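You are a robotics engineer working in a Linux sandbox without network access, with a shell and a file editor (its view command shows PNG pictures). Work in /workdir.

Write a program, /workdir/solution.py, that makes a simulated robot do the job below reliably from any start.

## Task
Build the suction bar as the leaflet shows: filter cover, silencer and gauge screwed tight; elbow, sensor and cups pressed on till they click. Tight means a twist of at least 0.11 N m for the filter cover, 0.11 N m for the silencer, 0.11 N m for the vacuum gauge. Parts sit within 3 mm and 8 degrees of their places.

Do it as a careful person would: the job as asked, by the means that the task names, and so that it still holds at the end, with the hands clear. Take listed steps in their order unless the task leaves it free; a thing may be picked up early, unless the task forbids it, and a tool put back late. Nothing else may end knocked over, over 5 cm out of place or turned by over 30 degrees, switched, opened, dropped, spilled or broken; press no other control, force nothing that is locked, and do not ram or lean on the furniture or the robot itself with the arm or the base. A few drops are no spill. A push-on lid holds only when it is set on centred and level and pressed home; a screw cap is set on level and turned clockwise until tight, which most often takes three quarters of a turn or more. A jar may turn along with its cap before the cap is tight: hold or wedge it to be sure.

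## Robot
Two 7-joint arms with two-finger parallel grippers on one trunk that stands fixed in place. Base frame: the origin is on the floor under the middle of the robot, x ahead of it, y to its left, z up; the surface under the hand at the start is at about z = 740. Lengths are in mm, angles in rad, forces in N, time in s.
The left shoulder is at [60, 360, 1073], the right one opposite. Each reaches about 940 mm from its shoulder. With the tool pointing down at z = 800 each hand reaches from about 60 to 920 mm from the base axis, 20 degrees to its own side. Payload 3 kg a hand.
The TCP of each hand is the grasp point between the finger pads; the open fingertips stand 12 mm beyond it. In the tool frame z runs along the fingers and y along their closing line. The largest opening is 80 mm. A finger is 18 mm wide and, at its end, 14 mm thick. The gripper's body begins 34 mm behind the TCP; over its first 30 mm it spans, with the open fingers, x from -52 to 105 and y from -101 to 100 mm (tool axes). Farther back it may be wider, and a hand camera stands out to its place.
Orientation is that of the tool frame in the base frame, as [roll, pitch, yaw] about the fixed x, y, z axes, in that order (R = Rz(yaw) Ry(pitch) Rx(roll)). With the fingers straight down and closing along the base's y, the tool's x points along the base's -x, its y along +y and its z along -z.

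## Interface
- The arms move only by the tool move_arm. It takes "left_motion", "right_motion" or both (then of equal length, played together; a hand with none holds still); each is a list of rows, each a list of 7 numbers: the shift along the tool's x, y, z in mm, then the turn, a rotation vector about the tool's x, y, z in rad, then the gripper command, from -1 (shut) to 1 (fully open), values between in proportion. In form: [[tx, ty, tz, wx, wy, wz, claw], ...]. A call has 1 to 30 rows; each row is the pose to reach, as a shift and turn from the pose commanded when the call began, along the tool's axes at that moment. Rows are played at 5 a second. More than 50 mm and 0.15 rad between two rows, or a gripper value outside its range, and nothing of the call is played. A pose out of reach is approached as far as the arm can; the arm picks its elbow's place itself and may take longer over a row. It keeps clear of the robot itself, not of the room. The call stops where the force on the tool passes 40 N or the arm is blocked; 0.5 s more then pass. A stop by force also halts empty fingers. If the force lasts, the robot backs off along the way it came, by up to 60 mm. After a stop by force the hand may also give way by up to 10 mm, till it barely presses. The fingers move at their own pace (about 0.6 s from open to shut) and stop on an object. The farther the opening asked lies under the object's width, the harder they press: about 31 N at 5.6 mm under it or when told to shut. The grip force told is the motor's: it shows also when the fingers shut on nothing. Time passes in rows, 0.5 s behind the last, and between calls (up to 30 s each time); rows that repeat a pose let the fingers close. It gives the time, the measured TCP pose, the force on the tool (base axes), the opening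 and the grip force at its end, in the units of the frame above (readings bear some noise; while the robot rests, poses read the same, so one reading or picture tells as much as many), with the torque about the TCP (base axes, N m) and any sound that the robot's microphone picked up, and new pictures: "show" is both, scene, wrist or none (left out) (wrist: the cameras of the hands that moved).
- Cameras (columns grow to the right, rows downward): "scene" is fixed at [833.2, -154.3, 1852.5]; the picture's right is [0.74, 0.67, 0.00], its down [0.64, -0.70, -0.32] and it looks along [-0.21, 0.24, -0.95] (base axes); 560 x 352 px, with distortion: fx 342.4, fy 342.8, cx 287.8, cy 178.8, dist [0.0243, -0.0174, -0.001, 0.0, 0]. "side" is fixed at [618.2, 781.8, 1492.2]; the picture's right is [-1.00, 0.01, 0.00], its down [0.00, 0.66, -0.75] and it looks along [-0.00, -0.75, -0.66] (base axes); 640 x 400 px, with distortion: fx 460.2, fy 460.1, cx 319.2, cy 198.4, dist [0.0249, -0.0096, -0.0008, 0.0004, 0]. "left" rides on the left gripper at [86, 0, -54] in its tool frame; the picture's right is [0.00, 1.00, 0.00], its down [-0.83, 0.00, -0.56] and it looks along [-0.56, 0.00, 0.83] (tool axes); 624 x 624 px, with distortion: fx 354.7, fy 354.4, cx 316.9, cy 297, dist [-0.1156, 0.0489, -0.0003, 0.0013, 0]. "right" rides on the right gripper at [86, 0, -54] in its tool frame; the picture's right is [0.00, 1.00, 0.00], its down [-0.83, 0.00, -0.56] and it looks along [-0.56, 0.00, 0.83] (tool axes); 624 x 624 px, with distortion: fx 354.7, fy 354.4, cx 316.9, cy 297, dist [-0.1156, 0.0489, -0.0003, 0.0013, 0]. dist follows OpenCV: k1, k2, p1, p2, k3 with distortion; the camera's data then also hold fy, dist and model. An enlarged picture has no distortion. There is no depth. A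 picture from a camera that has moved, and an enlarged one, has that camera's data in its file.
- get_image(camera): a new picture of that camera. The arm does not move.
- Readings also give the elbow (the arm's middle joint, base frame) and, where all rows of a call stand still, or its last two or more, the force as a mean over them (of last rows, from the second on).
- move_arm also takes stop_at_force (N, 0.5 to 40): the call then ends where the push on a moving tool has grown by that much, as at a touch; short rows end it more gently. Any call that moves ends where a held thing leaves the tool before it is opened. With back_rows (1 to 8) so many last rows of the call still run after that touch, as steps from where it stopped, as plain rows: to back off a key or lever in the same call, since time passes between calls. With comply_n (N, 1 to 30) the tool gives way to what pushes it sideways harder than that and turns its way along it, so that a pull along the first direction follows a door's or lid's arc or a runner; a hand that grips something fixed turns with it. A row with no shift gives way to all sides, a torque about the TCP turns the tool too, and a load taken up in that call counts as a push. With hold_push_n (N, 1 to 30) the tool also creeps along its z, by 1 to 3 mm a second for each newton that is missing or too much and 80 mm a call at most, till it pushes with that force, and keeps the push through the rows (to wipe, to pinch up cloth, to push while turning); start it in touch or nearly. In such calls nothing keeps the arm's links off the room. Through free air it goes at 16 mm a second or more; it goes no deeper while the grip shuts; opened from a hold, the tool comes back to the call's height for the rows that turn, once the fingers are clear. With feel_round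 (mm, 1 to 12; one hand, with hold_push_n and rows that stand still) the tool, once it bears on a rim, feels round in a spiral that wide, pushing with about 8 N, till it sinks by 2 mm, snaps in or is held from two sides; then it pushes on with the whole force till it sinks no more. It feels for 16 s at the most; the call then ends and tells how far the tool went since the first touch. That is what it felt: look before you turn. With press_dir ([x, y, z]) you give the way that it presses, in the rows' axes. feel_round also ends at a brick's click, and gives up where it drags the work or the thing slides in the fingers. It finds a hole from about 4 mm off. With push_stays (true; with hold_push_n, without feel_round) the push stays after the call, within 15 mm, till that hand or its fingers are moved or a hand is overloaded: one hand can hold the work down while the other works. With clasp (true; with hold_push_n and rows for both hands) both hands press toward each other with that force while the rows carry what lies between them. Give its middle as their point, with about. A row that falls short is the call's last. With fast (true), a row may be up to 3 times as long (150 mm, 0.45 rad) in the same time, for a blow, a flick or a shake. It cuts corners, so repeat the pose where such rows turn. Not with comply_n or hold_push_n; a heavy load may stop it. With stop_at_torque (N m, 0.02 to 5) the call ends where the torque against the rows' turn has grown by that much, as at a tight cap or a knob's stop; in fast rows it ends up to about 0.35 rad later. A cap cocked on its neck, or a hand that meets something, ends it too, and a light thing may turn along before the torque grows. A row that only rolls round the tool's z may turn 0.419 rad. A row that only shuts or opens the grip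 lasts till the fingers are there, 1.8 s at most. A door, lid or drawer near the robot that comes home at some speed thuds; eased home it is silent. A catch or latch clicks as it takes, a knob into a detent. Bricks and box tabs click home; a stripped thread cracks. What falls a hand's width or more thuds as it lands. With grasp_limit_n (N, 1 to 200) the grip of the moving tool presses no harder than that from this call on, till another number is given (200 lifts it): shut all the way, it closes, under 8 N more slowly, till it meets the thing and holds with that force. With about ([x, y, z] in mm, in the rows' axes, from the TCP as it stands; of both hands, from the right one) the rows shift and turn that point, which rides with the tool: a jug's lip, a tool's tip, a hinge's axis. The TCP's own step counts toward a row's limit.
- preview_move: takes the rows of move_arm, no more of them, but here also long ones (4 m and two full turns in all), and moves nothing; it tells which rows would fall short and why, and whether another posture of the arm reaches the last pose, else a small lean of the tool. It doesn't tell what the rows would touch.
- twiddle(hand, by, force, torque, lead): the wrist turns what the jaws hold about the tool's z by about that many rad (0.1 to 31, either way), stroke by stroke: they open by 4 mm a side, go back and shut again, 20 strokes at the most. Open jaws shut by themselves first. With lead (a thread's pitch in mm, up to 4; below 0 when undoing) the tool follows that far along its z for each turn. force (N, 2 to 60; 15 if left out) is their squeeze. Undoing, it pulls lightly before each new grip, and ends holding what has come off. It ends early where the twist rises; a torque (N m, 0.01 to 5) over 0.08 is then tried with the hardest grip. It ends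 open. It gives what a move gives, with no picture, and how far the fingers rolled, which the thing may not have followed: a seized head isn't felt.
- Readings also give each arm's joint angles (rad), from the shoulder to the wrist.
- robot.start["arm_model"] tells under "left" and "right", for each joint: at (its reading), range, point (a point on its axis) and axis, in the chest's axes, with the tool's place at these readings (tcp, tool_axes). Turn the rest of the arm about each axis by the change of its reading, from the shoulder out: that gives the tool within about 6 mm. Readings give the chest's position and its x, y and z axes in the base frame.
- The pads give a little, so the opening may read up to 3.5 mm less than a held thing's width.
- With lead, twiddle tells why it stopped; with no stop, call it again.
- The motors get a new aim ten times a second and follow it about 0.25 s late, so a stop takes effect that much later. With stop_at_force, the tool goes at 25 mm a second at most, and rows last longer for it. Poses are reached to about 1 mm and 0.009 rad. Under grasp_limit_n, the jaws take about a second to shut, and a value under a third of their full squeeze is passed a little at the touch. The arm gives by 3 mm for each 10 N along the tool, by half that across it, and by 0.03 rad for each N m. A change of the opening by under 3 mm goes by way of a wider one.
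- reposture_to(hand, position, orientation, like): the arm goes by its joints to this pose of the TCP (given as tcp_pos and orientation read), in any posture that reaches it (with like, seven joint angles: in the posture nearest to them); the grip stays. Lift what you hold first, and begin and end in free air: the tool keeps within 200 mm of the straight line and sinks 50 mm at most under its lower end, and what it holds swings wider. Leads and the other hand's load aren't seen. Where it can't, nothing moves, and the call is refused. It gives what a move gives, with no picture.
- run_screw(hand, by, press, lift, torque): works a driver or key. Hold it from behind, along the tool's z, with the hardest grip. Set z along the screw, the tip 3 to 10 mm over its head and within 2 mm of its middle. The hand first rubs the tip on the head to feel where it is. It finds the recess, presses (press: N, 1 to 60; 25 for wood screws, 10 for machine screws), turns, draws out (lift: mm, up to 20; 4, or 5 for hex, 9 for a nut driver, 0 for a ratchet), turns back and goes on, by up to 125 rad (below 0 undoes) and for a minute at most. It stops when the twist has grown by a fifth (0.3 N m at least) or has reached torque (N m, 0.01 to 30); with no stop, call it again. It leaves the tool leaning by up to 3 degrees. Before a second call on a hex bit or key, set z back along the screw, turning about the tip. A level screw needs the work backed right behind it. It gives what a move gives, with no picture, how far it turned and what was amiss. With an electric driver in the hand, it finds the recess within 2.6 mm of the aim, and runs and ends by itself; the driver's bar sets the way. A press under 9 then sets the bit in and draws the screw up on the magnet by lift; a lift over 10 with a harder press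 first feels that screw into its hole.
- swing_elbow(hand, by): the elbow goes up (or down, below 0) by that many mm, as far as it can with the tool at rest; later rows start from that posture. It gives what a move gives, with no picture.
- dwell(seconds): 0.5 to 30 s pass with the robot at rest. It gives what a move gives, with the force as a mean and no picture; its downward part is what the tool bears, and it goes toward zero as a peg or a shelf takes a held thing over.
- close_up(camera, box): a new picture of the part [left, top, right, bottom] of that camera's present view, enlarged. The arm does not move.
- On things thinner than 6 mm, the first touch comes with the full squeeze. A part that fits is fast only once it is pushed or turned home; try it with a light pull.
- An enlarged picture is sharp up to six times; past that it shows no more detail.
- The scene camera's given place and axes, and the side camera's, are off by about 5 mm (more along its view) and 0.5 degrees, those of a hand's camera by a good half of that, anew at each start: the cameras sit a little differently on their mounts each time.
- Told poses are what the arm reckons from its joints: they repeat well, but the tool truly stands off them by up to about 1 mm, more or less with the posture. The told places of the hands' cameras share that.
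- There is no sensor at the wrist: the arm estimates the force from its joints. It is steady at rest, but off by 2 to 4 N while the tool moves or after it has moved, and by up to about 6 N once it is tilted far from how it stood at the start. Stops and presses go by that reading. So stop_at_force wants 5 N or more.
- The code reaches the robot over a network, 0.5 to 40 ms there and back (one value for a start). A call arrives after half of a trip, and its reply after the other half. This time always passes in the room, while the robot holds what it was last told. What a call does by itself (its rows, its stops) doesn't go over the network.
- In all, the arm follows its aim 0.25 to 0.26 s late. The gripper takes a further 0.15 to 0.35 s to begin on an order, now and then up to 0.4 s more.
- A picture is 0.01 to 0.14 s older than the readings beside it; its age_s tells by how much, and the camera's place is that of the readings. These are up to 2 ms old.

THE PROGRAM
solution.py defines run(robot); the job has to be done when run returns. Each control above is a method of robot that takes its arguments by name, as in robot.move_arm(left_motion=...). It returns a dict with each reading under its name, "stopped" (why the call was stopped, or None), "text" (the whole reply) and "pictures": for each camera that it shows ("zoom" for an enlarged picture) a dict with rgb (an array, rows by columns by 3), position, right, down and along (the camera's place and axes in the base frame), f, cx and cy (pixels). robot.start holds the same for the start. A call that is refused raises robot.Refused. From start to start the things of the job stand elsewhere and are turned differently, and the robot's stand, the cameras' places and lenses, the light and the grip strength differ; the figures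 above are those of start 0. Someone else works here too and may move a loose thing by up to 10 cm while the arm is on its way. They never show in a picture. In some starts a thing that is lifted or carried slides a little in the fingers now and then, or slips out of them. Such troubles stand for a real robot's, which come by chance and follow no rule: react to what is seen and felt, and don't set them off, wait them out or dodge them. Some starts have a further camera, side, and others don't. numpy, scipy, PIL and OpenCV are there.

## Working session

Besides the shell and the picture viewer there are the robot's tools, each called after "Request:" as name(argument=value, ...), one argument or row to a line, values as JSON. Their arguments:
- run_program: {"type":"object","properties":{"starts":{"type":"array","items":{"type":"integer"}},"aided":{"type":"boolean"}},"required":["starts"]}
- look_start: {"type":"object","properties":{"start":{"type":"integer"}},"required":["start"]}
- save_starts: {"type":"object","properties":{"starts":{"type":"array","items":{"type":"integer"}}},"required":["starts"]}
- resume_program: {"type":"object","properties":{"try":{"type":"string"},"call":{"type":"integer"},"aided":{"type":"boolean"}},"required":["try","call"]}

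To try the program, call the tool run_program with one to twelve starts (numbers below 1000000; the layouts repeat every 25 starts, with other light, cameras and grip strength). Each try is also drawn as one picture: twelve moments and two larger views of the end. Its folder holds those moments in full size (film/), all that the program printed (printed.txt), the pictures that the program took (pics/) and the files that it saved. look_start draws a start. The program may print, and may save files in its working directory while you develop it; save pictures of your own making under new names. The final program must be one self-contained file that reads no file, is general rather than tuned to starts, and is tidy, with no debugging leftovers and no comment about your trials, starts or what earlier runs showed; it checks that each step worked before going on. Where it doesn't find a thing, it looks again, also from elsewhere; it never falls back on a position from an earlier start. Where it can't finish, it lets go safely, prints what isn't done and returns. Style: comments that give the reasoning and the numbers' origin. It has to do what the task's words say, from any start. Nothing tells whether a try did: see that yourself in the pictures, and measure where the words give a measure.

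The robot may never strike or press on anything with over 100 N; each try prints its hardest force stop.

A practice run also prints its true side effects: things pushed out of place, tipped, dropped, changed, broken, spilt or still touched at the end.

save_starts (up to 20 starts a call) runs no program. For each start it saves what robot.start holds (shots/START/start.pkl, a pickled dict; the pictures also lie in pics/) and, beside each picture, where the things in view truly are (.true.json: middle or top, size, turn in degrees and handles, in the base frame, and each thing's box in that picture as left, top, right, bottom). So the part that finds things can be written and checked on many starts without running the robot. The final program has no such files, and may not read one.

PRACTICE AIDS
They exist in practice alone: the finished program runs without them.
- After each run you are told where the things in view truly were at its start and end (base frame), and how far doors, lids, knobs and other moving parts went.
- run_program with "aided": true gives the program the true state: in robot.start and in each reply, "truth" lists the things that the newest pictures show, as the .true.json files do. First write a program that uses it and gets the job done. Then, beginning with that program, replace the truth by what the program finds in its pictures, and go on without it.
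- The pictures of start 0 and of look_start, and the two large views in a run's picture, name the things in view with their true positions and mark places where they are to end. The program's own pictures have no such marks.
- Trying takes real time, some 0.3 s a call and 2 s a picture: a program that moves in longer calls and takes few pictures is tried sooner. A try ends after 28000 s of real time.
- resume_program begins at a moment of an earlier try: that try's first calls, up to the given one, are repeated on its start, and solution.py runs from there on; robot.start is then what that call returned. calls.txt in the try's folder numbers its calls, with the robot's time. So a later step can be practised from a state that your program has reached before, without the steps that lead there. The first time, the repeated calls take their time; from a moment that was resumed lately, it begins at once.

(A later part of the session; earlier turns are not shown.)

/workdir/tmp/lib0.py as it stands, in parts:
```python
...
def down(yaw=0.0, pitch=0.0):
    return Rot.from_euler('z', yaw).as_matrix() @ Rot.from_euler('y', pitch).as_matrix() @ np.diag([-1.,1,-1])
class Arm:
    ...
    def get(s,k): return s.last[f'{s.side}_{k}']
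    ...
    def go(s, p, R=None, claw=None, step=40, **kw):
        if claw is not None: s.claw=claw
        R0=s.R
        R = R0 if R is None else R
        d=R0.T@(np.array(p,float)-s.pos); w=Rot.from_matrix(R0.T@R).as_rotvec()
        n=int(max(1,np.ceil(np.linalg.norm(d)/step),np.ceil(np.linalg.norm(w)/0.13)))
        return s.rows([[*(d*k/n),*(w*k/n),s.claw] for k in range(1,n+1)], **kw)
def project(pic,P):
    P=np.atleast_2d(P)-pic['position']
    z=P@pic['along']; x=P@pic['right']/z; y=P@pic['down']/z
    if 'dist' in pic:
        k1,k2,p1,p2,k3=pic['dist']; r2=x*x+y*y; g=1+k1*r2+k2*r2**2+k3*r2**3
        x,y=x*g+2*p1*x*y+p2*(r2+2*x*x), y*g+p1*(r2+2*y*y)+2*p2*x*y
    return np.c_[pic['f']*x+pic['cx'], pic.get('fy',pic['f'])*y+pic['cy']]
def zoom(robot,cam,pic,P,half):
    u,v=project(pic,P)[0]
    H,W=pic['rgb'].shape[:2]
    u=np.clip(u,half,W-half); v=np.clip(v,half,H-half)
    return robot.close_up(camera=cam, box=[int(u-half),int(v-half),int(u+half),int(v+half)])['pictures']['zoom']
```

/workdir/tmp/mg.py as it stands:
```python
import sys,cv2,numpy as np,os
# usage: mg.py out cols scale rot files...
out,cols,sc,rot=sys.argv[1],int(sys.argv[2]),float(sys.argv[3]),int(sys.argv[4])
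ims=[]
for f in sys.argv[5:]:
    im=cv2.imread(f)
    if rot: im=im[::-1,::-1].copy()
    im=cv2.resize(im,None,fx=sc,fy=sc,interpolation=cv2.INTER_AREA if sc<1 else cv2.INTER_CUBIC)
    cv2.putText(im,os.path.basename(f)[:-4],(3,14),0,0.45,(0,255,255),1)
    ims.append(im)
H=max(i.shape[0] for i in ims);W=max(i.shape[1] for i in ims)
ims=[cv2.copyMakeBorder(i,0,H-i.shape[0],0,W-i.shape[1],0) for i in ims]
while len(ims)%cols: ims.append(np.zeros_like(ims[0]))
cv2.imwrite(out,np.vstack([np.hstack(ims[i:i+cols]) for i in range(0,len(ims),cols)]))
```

View /workdir/tmp/a.png

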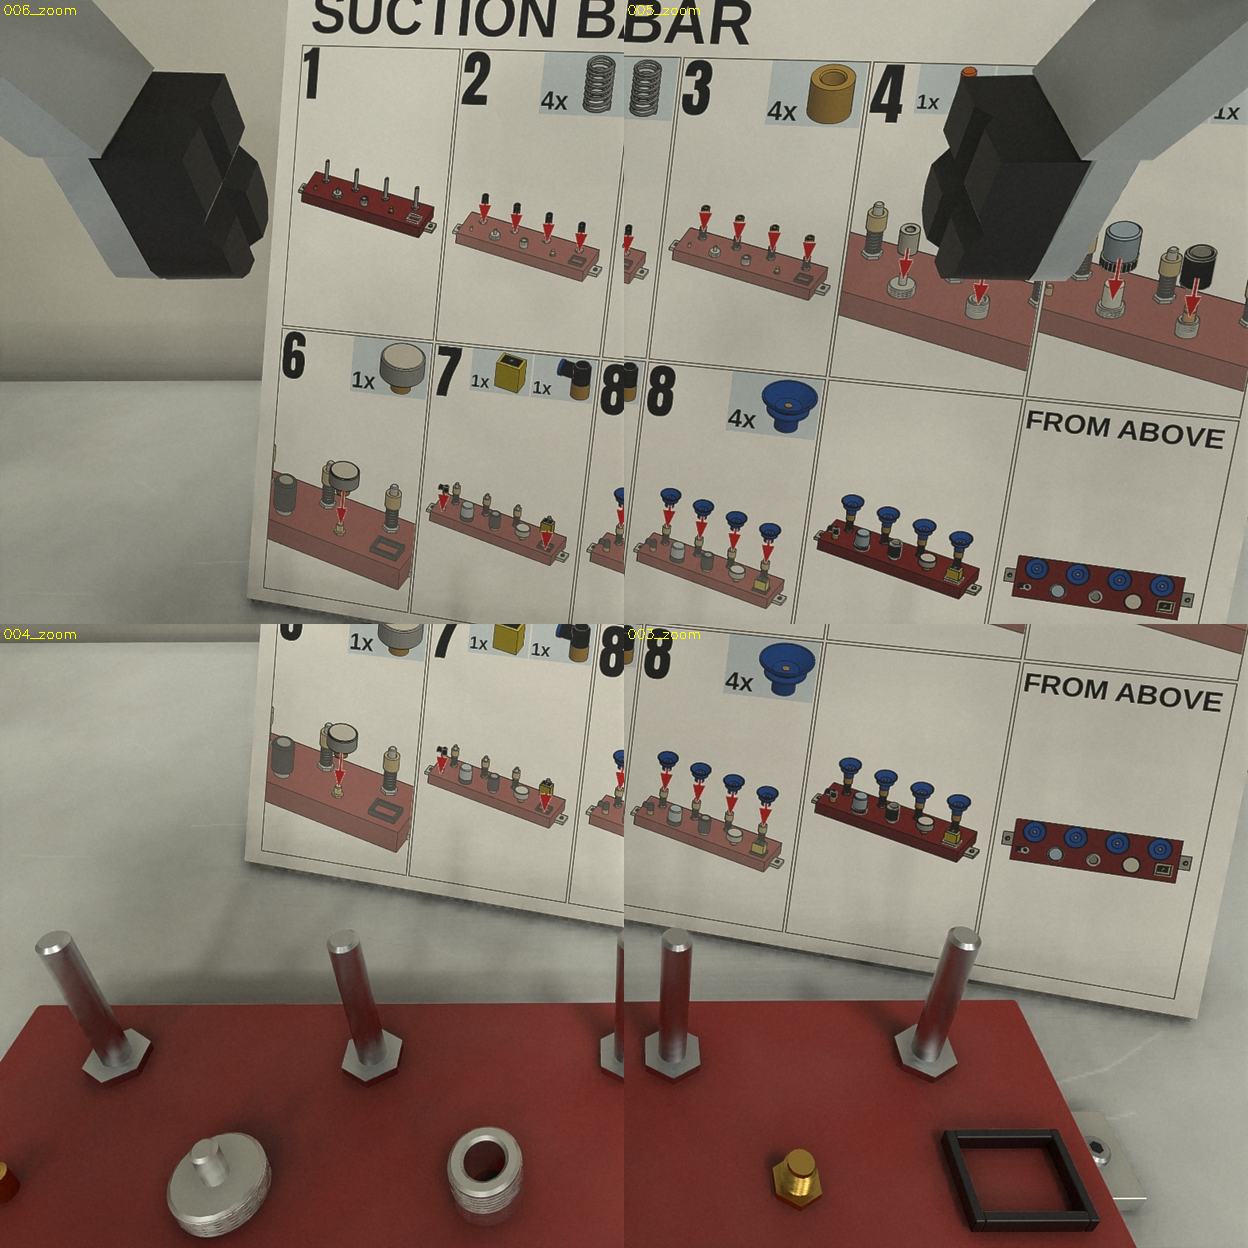

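View /workdir/tmp/b.png

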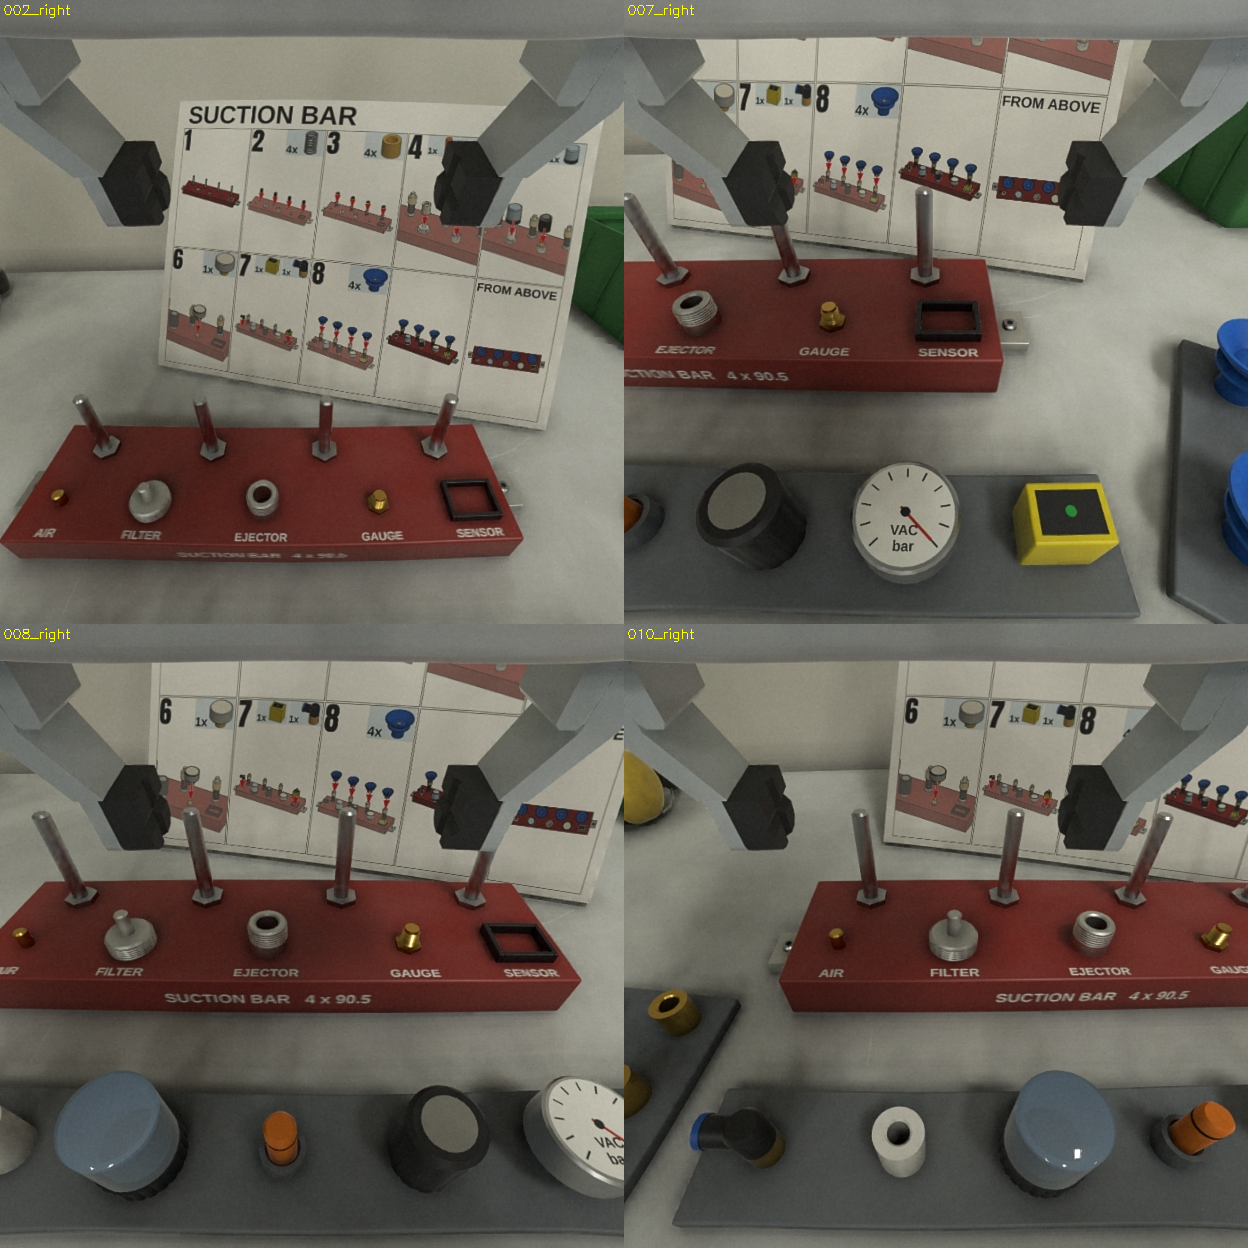

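View /workdir/tmp/c.png

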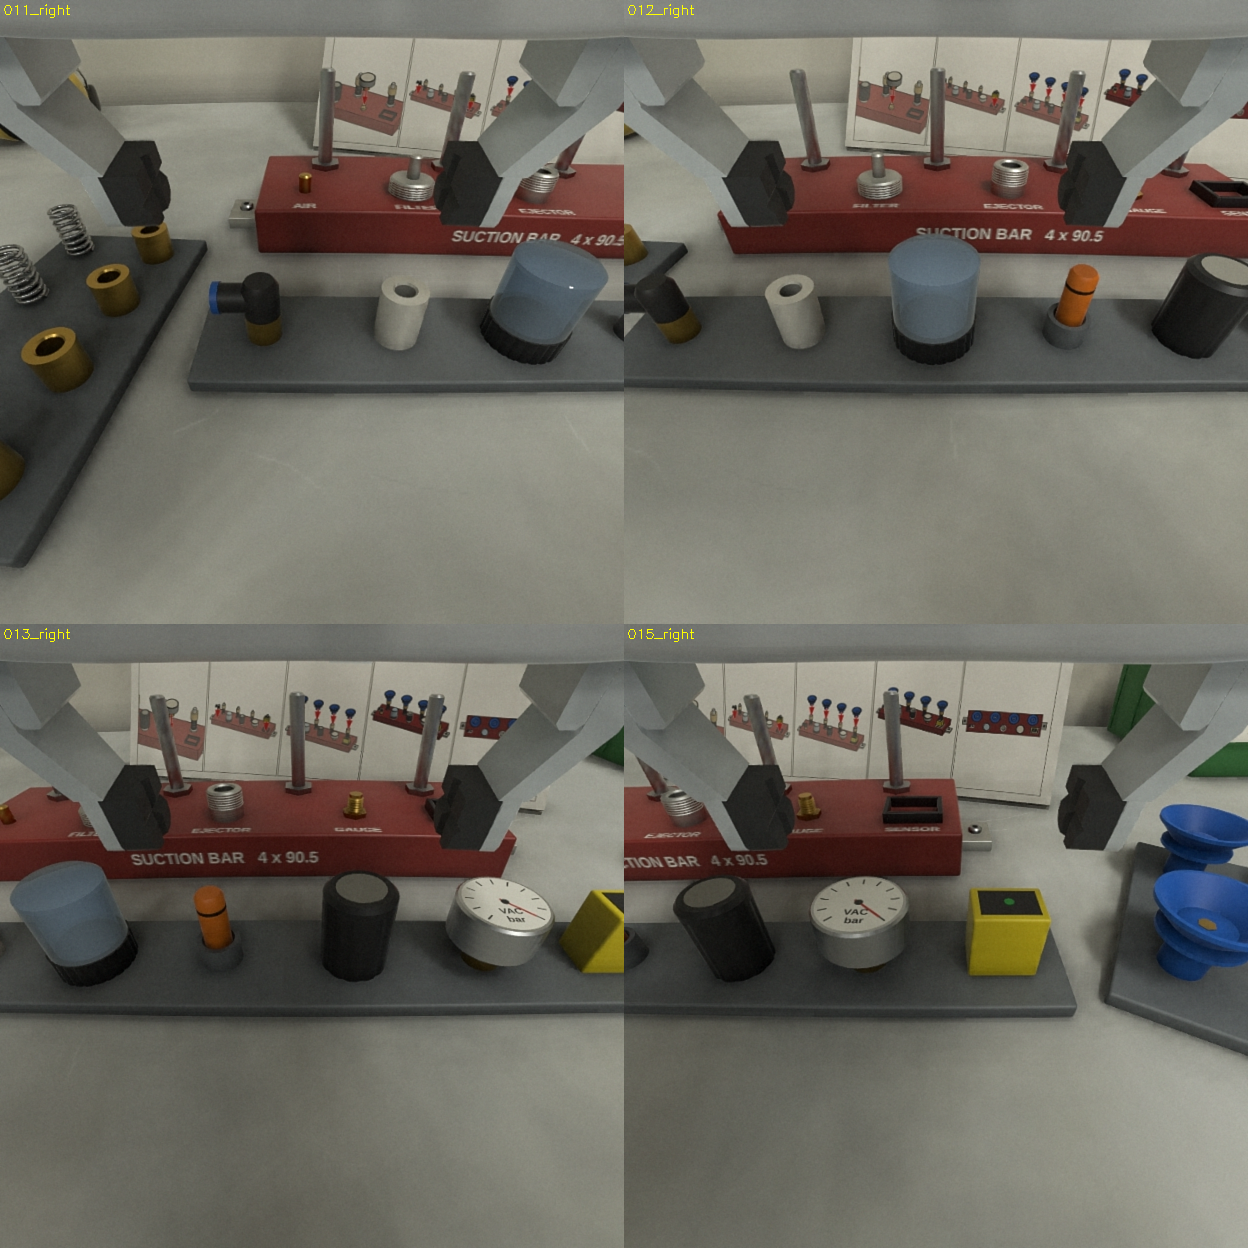

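```bash
cd /workdir; cat > tmp/barpos.py <<'E'
import sys; sys.path.insert(0,'tmp')
from lib0 import *
def ortho(pic,z,x0=500,x1=1100,y0=-450,y1=500,res=2):
    X,Y=np.meshgrid(np.arange(x1,x0,-res),np.arange(y1,y0,-res),indexing='ij')
    uv=project(pic,np.c_[X.ravel(),Y.ravel(),np.full(X.size,z)]).astype(np.float32)
    return cv2.remap(pic['rgb'],uv[:,0].reshape(X.shape),uv[:,1].reshape(X.shape),cv2.INTER_LINEAR),X,Y
ims=[]
for s in range(25):
    d=pickle.load(open(f'shots/{s}/start.pkl','rb'))
    out=[]
    for cam in ['scene','side']:
        im,X,Y=ortho(d['pictures'][cam],765)
        f=im.astype(float)
        m=((f[...,0]>1.7*f[...,1])&(f[...,0]>1.7*f[...,2])&(f[...,0]>40)).astype(np.uint8)
        m=cv2.morphologyEx(m,cv2.MORPH_OPEN,np.ones((3,3)))
        n,l,st,_=cv2.connectedComponentsWithStats(m)
        if n<2: continue
        k=1+np.argmax(st[1:,4])
        (cx,cy),(w,h),a=cv2.minAreaRect(np.c_[X[l==k],Y[l==k]].astype(np.float32))
        if w>h: w,h,a=h,w,a-90
        out.append(f'{cam} {cx:.0f} {cy:.0f} {w:.0f}x{h:.0f} a={a:.1f}')
        if cam=='scene': ims.append(cv2.resize(im[:,:,::-1],None,fx=0.7,fy=0.7))
    print(s,' | '.join(out))
cv2.imwrite('tmp/a.png',np.vstack([np.hstack(ims[i:i+5]) for i in range(0,25,5)]))
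E
python3 tmp/barpos.py
```

```text
0 scene 811 60 98x360 a=0.0 | side 810 47 100x378 a=0.0
1 scene 811 59 102x358 a=0.0 | side 805 55 106x370 a=0.0
2 scene 810 87 104x286 a=0.0 | side 803 -8 106x272 a=0.0
3 scene 801 53 101x358 a=-0.4 | side 801 65 110x370 a=0.0
4 scene 821 50 102x360 a=0.0 | side 811 57 98x378 a=0.0
5 scene 816 51 100x358 a=0.0 | side 805 -7 98x258 a=0.0
6 scene 804 50 103x357 a=0.5 | side 813 51 110x374 a=0.0
7 scene 822 56 100x356 a=0.0 | side 794 -24 68x116 a=0.0
8 scene 816 52 104x360 a=0.0 | side 814 56 96x364 a=0.0
9 scene 794 60 96x356 a=0.0 | side 803 45 114x382 a=0.0
10 scene 808 47 100x354 a=-0.0 | side 815 52 104x382 a=1.1
11 scene 795 46 104x356 a=-0.6 | side 810 54 96x368 a=0.0
12 scene 812 48 104x356 a=0.0 | side 816 54 100x368 a=0.0
13 scene 802 46 104x356 a=0.0 | side 814 41 100x378 a=0.0
14 scene 809 45 98x358 a=0.0 | side 800 48 116x384 a=0.0
15 scene 800 62 98x352 a=-0.3 | side 803 46 98x372 a=0.0
16 scene 823 63 98x362 a=0.0 | side 810 41 105x375 a=-0.6
17 scene 809 54 94x352 a=0.0 | side 801 -16 110x272 a=0.0
18 scene 803 49 98x358 a=0.0 | side 805 55 106x374 a=0.0
19 scene 819 44 98x360 a=0.0 | side 806 61 112x374 a=0.0
20 scene 810 62 100x356 a=0.0 | side 809 34 98x376 a=0.0
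21 scene 802 54 96x356 a=0.0 | side 806 58 112x372 a=0.0
22 scene 802 58 100x352 a=-0.0 | side 809 57 104x376 a=1.1
23 scene 813 37 94x354 a=0.0 | side 801 70 106x368 a=0.0
24 scene 812 69 104x358 a=0.0 | side 806 56 100x380 a=0.0
```

View /workdir/tmp/a.png

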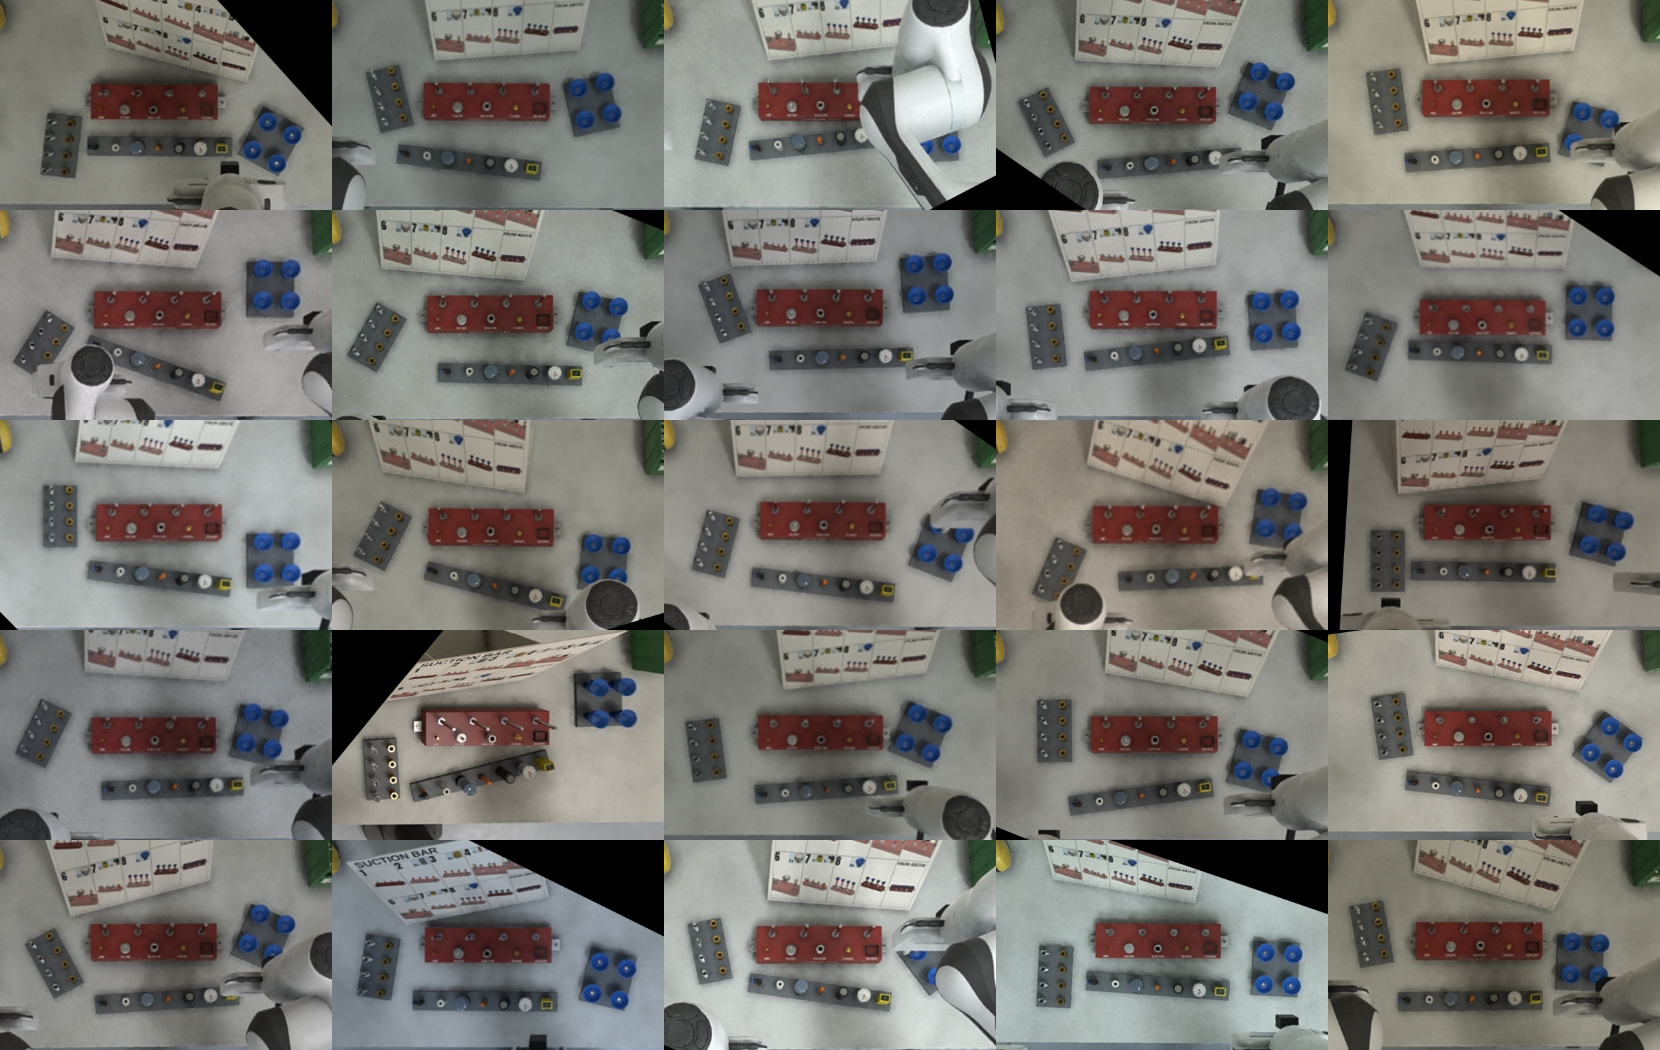

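```bash
cd /workdir; cat tmp/lib0.py > solution.py; cat >> solution.py <<'E'
def run(robot):
    R=Arm(robot,'right'); L=Arm(robot,'left')
    def prev(A,p,Rm):
        d=A.R.T@(np.array(p,float)-A.pos); w=Rot.from_matrix(A.R.T@Rm).as_rotvec()
        r=robot.preview_move(**{A.side+'_motion':[[*map(float,d),*map(float,w),1]]})
        return r
    for x in [820,840,850,860,870]:
        r=prev(L,[x,360,850],down()); print(x,r['text'])
    print(r.keys())
    for x in [900,910,920,930,940]:
        print(x,prev(L,[x,360,850],down(0,-0.35))['text'])
    log=[]
    L.go([550,200,1000],down())
    r=R.go([550,-60,1080],down(np.pi/2,-0.9),show='wrist'); log.append(r)
    for yaw,claw in [(0,1),(-np.pi/2,1),(-np.pi/2,-0.5)]:
        L.last=R.last
        r=L.go([550,200,960],down(yaw),claw=claw); R.last=r
        r=L.go([550,200,960],down(yaw),claw=claw); R.last=r
        p=robot.get_image(camera='right')['pictures']['right']
        z1=zoom(robot,'right',p,[550,200,1010],150)
        z2=zoom(robot,'right',p,[550,200,970],55)
        log.append((r,p,z1,z2))
    print(r['text'])
    pickle.dump(log,open('grip.pkl','wb'))
E
```

```text
(no output)
```

Request:
run_program(
  starts=[0],
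  aided=true,
)

```text
start 0: the program ran to its end; ended at 15 s after 27 calls; force stops 0; side effects: none; picture: runs/005_start0/film.png
truly, at the start (base frame, mm): coil spring middle [616.0, 356.0, 763.0], turned -96.0 degrees; brass bush middle [610.0, 304.0, 757.0], turned -96.0 degrees; coil spring middle [661.0, 351.0, 763.0], turned -96.0 degrees; brass bush middle [656.0, 299.0, 757.0], turned -96.0 degrees; coil spring middle [707.0, 346.0, 763.0], turned -96.0 degrees; brass bush middle [701.0, 294.0, 757.0], turned -96.0 degrees; coil spring middle [753.0, 341.0, 763.0], turned -96.0 degrees; brass bush middle [747.0, 289.0, 757.0], turned -96.0 degrees; white filter middle [680.0, 157.0, 761.0], turned -90.0 degrees; ejector cartridge middle [680.0, 37.0, 766.0], turned -90.0 degrees; suction cup middle [676.0, -230.0, 765.0], turned -118.0 degrees; suction cup middle [755.0, -272.0, 765.0], turned -118.0 degrees; suction cup middle [639.0, -299.0, 765.0], turned -118.0 degrees; suction cup middle [718.0, -341.0, 765.0], turned -118.0 degrees; air elbow middle [681.0, 223.0, 763.0], turned -90.0 degrees; filter cover middle [680.0, 97.0, 769.0], turned -90.0 degrees
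truly, at the end (base frame, mm): coil spring middle [616.0, 356.0, 763.0], turned -96.0 degrees; brass bush middle [610.0, 304.0, 757.0], turned -96.0 degrees; coil spring middle [661.0, 351.0, 763.0], turned -96.0 degrees; brass bush middle [656.0, 299.0, 757.0], turned -96.0 degrees; coil spring middle [707.0, 346.0, 763.0], turned -96.0 degrees; brass bush middle [701.0, 294.0, 757.0], turned -96.0 degrees; coil spring middle [753.0, 341.0, 763.0], turned -96.0 degrees; brass bush middle [747.0, 289.0, 757.0], turned -96.0 degrees; white filter middle [680.0, 157.0, 761.0], turned -90.0 degrees; ejector cartridge middle [680.0, 37.0, 766.0], turned -90.0 degrees; suction cup middle [676.0, -230.0, 765.0], turned -118.0 degrees; suction cup middle [755.0, -272.0, 765.0], turned -118.0 degrees; suction cup middle [639.0, -299.0, 765.0], turned -118.0 degrees; suction cup middle [718.0, -341.0, 765.0], turned -118.0 degrees; air elbow middle [681.0, 223.0, 763.0], turned -90.0 degrees; filter cover middle [680.0, 97.0, 769.0], turned -90.0 degrees
820 every row is in reach
840 every row is in reach
850 every row is in reach
860 every row is in reach
870 every row is in reach
dict_keys(['stopped', 'text', 'every row is in reach', 'truth', 'pictures'])
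900 every row is in reach
910 every row is in reach
920 every row is in reach
930 every row is in reach
940 left hand would fall short: row 1 (row 1: the arm is stretched; short by 12.0 mm and 0.0 rad; no clear posture reaches the last pose from here)
clock: 14.5
left_tcp_pos: [549.8, 199.8, 960.1]
left_orientation: [-3.14, -0.002, 1.575]
left_contact_force: [0.0, 0.4, -0.9]
left_moment: [-0.06, 0.03, 0.12]
left_gripper_width: 19.7
left_gripper_force: 0.1
left_joint angles: [0.086, 0.058, 0.232, 2.311, -0.019, 0.778, -1.237]
left_elbow: [157.0, 333.0, 1384.1]
right_tcp_pos: [549.8, -60.0, 1080.3]
right_orientation: [-3.134, 0.899, -1.569]
right_contact_force: [-1.6, 0.6, -1.9]
right_moment: [0.12, 0.04, 0.04]
right_gripper_width: 80.1
right_gripper_force: 0.2
right_joint angles: [0.246, -0.021, 0.122, 2.218, 1.141, 0.932, -1.925]
right_elbow: [130.0, -332.0, 1391.1]
left joints allow a turn about the tool's z of: [2.269, -3.316]
chest position: [0.0, -0.1, 1072.8]
chest axes: [[1.0, 0.0, 0.0], [0.0, 1.0, 0.0], [0.0, 0.0, 1.0]]
```

```bash
cd /workdir; P=runs/005_start0/pics; F=($(ls $P/*zoom.png)); python3 tmp/mg.py tmp/a.png 3 0.85 1 ${F[0]} ${F[2]} ${F[4]} ${F[1]} ${F[3]} ${F[5]}
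```

```text
(no output)
```

View /workdir/tmp/a.png

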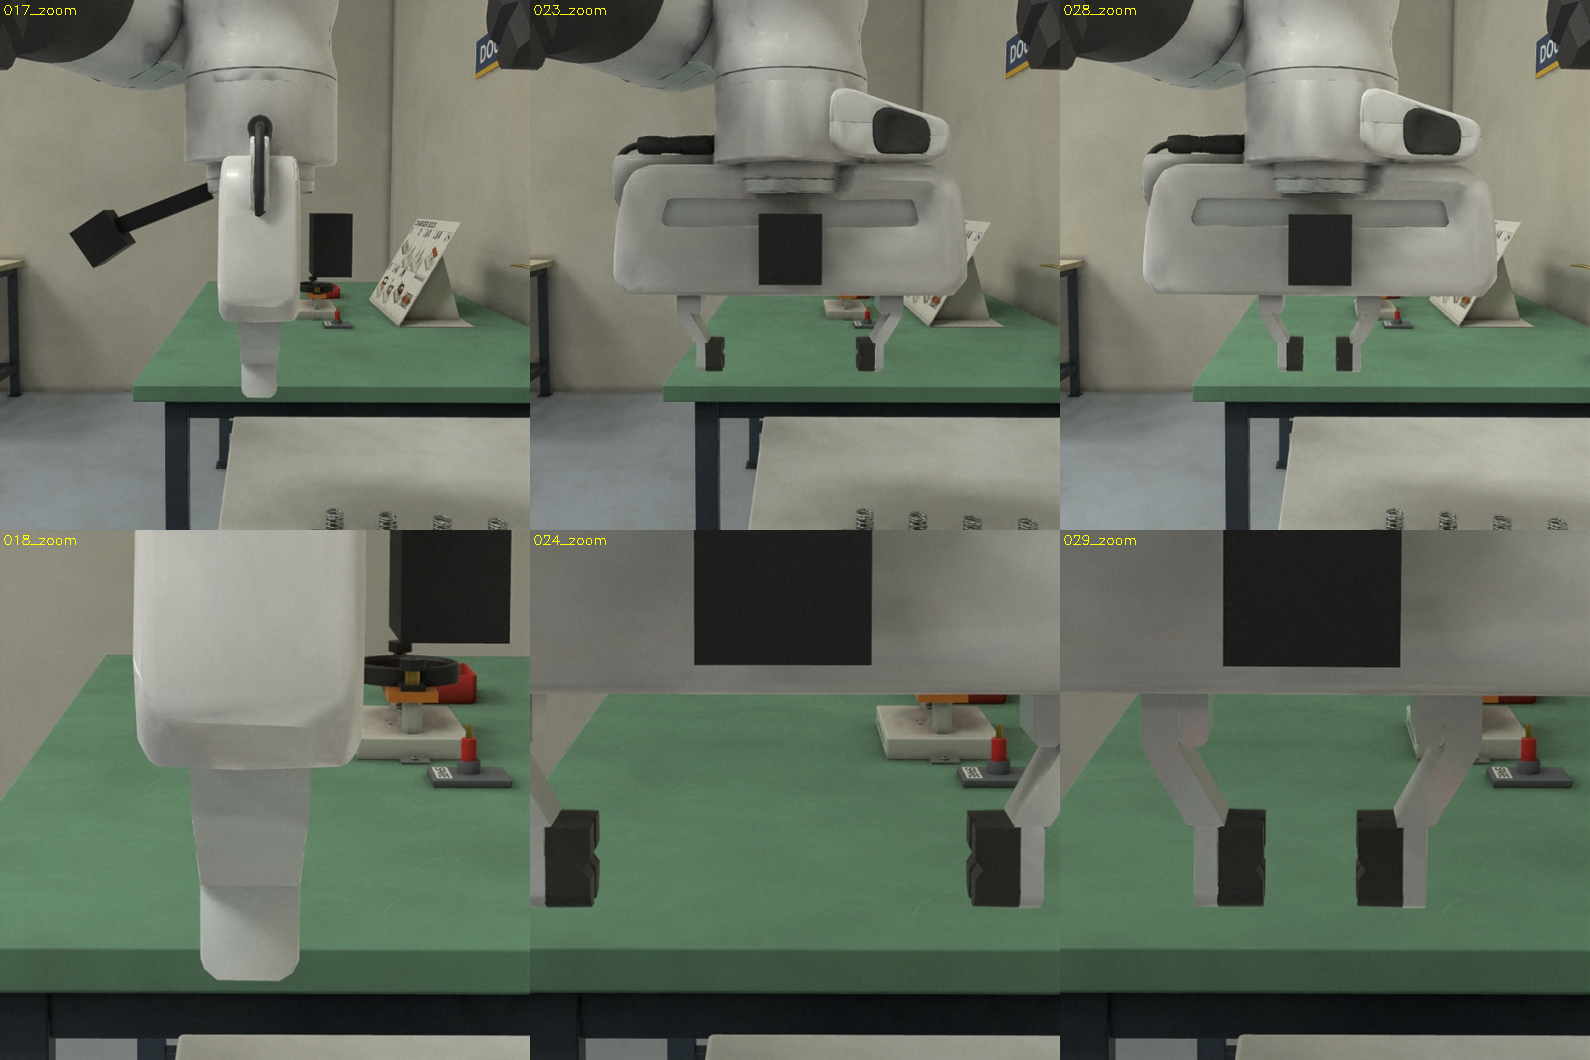

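```bash
cd /workdir; cat > tmp/g.py <<'E'
import sys; sys.path.insert(0,'tmp')
from lib0 import *
log=pickle.load(open('runs/005_start0/grip.pkl','rb'))
def bp(pic,u,v,y):
    u=623-u/0.85; v=623-v/0.85
    d=pic['along']+pic['right']*(u-pic['cx'])/pic['f']+pic['down']*(v-pic['cy'])/pic['f']
    return pic['position']+d*(y-pic['position'][1])/d[1]
def show(i,k,pts,y):
    r=log[i][0]; R=Rot.from_euler('xyz',r['left_orientation']).as_matrix()
    for n,(u,v) in pts.items(): print(n,(R.T@(bp(log[i][k],u,v,y)-r['left_tcp_pos'])).round(1))
show(1,2,dict(camlow=(94,267),camout=(69,236),camin=(135,238),boxlow1=(311,277),boxlow2=(352,277),boxtop=(352,214)),186)
show(1,3,dict(b1=(150,765-530),b2=(345,765-530),b3=(135,700-530),b4=(364,700-530)),115)
show(1,3,dict(t1=(215,980-530),t2=(285,980-530),t3=(201,960-530),t4=(299,960-530),t5=(190,770-530),t6=(311,770-530)),146)
show(3,3,dict(t1=(1265-1060,906-530),t2=(1196-1060,906-530),t3=(1265-1060,826-530),t4=(1194-1060,826-530),t5=(1143-1060,735-530),t6=(1143-1060,695-530),t7=(1357-1060,906-530),t8=(1212-1060,740-530)),191)
E
python3 tmp/g.py
cat tmp/lib0.py > solution.py; cat >> solution.py <<'E'
def run(robot):
    R=Arm(robot,'right'); L=Arm(robot,'left')
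    log=[]
    def snap(A,tag,pts=(),half=52):
        r=robot.dwell(seconds=0.6); A.last=r
        p=robot.get_image(camera=A.side)['pictures'][A.side]
        z=[zoom(robot,A.side,p,q,half) for q in pts]
        log.append(dict(tag=tag,side=A.side,pos=A.pos,R=A.R,pic=p,zooms=z,q=A.get('joint angles')))
    L.go([450,560,1050]); R.last=L.last
    ports=[[790,205,775],[790,133,778],[790,58,775],[790,-18,775],[790,-85,772]]
    stems=[[833,188-90.5*i,825] for i in range(4)]
    R.go([720,50,960],down(0,0)); snap(R,'bar')
    R.go([720,50,960],down(0.6,0)); snap(R,'bar')
    R.go([720,50,960],down(-0.6,0)); snap(R,'bar')
    R.go([780,20,960],down(1.5,0)); snap(R,'bar')
    R.go([780,20,960],down(2.9,0.1)); snap(R,'bar',ports)
    R.go([780,20,960],down(1.5,0))
    R.go([770,-60,880],down(1.4,0)); snap(R,'bar',[ports[4],stems[3]],70)
    R.go([780,-50,870],down(0.2,-0.2)); snap(R,'bar',[ports[3],ports[4],stems[3],[833,-83,775]],70)
    R.go([780,120,870],down(0.3,-0.45)); snap(R,'bar',[ports[0],ports[1],ports[2],stems[1]],70)
    R.go([680,120,870],down(0,0)); snap(R,'bar')
    parts=[[680,217,763],[680,157,761],[680,97,769],[680,37,766],[680,-23,766],[680,-83,764],[680,-143,762]]
    for i in (0,2,4,6):
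        R.go([650,parts[i][1]-30,830],down(0,-0.3)); snap(R,'strip',parts[i:i+2],85)
    R.go([650,-230,840],down(0,-0.3)); snap(R,'cup',[[676,-230,765]],110)
    R.go([560,-230,800],down(0,-0.5)); snap(R,'cup',[[676,-230,765],parts[5],parts[6]],60)
    R.go([560,-230,850],down(0,-0.3))
    R.go([560,250,850],down(0.6,-0.3))
    R.go([580,300,810],down(0.6,-0.45)); snap(R,'spring',[[616,356,763],[610,304,757]],52)
    R.go([620,310,860],down(0.6,-0.45)); snap(R,'spring',[[616,356,763],[610,304,757]],52)
    R.go([700,100,900],down(0.3,-0.1)); snap(R,'strip',parts[:4],52)
    R.go([720,-80,900],down(0.3,0)); snap(R,'strip',parts[4:],52)
    R.go([820,-110,900],down(0,-0.5)); snap(R,'leaf',[[905,-95,775]],70)
    pickle.dump(log,open('views.pkl','wb'))
E
```

```text
camlow [ 96.4 -14.4 -48.2]
camout [110.3 -14.4 -65.8]
camin [ 72.8 -14.4 -64.8]
boxlow1 [-27.5 -14.4 -42.9]
boxlow2 [-50.9 -14.4 -43. ]
boxtop [-50.4 -14.3 -79. ]
b1 [ 18.2 -85.4 -31.9]
b2 [-13.5 -85.4 -32. ]
b3 [ 20.6 -85.4 -42.6]
b4 [-16.5 -85.4 -42.7]
t1 [  8.3 -54.4  14. ]
t2 [ -4.4 -54.4  14. ]
t3 [ 10.9 -54.4  10.3]
t4 [ -7.  -54.4  10.2]
t5 [ 13.  -54.4 -24.8]
t6 [ -8.9 -54.4 -24.9]
t1 [ -8.8 -11.6  13.3]
t2 [ -8.7 -26.   13.4]
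t3 [ -8.7 -11.6  -3.7]
t4 [ -8.7 -26.4  -3.6]
t5 [ -8.6 -37.  -22.7]
t6 [ -8.6 -37.  -31.1]
t7 [-8.9  7.7 13.2]
t8 [ -8.7 -22.7 -21.7]
```

Request:
run_program(
  starts=[0],
  aided=true,
)

```text
start 0: the program ran to its end; ended at 65 s after 102 calls; force stops 0; side effects: none; picture: runs/006_start0/film.png
truly, at the start (base frame, mm): coil spring middle [616.0, 356.0, 763.0], turned -96.0 degrees; brass bush middle [610.0, 304.0, 757.0], turned -96.0 degrees; coil spring middle [661.0, 351.0, 763.0], turned -96.0 degrees; brass bush middle [656.0, 299.0, 757.0], turned -96.0 degrees; coil spring middle [707.0, 346.0, 763.0], turned -96.0 degrees; brass bush middle [701.0, 294.0, 757.0], turned -96.0 degrees; coil spring middle [753.0, 341.0, 763.0], turned -96.0 degrees; brass bush middle [747.0, 289.0, 757.0], turned -96.0 degrees; white filter middle [680.0, 157.0, 761.0], turned -90.0 degrees; ejector cartridge middle [680.0, 37.0, 766.0], turned -90.0 degrees; suction cup middle [676.0, -230.0, 765.0], turned -118.0 degrees; suction cup middle [755.0, -272.0, 765.0], turned -118.0 degrees; suction cup middle [639.0, -299.0, 765.0], turned -118.0 degrees; suction cup middle [718.0, -341.0, 765.0], turned -118.0 degrees; air elbow middle [681.0, 223.0, 763.0], turned -90.0 degrees; filter cover middle [680.0, 97.0, 769.0], turned -90.0 degrees
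truly, at the end (base frame, mm): coil spring middle [616.0, 356.0, 763.0], turned -96.0 degrees; brass bush middle [610.0, 304.0, 757.0], turned -96.0 degrees; coil spring middle [661.0, 351.0, 763.0], turned -96.0 degrees; brass bush middle [656.0, 299.0, 757.0], turned -96.0 degrees; coil spring middle [707.0, 346.0, 763.0], turned -96.0 degrees; brass bush middle [701.0, 294.0, 757.0], turned -96.0 degrees; coil spring middle [753.0, 341.0, 763.0], turned -96.0 degrees; brass bush middle [747.0, 289.0, 757.0], turned -96.0 degrees; white filter middle [680.0, 157.0, 761.0], turned -90.0 degrees; ejector cartridge middle [680.0, 37.0, 766.0], turned -90.0 degrees; suction cup middle [676.0, -230.0, 765.0], turned -118.0 degrees; suction cup middle [755.0, -272.0, 765.0], turned -118.0 degrees; suction cup middle [639.0, -299.0, 765.0], turned -118.0 degrees; suction cup middle [718.0, -341.0, 765.0], turned -118.0 degrees; air elbow middle [681.0, 223.0, 763.0], turned -90.0 degrees; filter cover middle [680.0, 97.0, 769.0], turned -90.0 degrees
```

```bash
cd /workdir; P=runs/006_start0/pics; F=($(ls $P/*zoom.png)); echo ${#F[@]}; python3 tmp/mg.py tmp/a.png 5 0.55 1 ${F[@]:0:20};  python3 tmp/mg.py tmp/b.png 5 0.55 1 ${F[@]:20}
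```

```text
38
```

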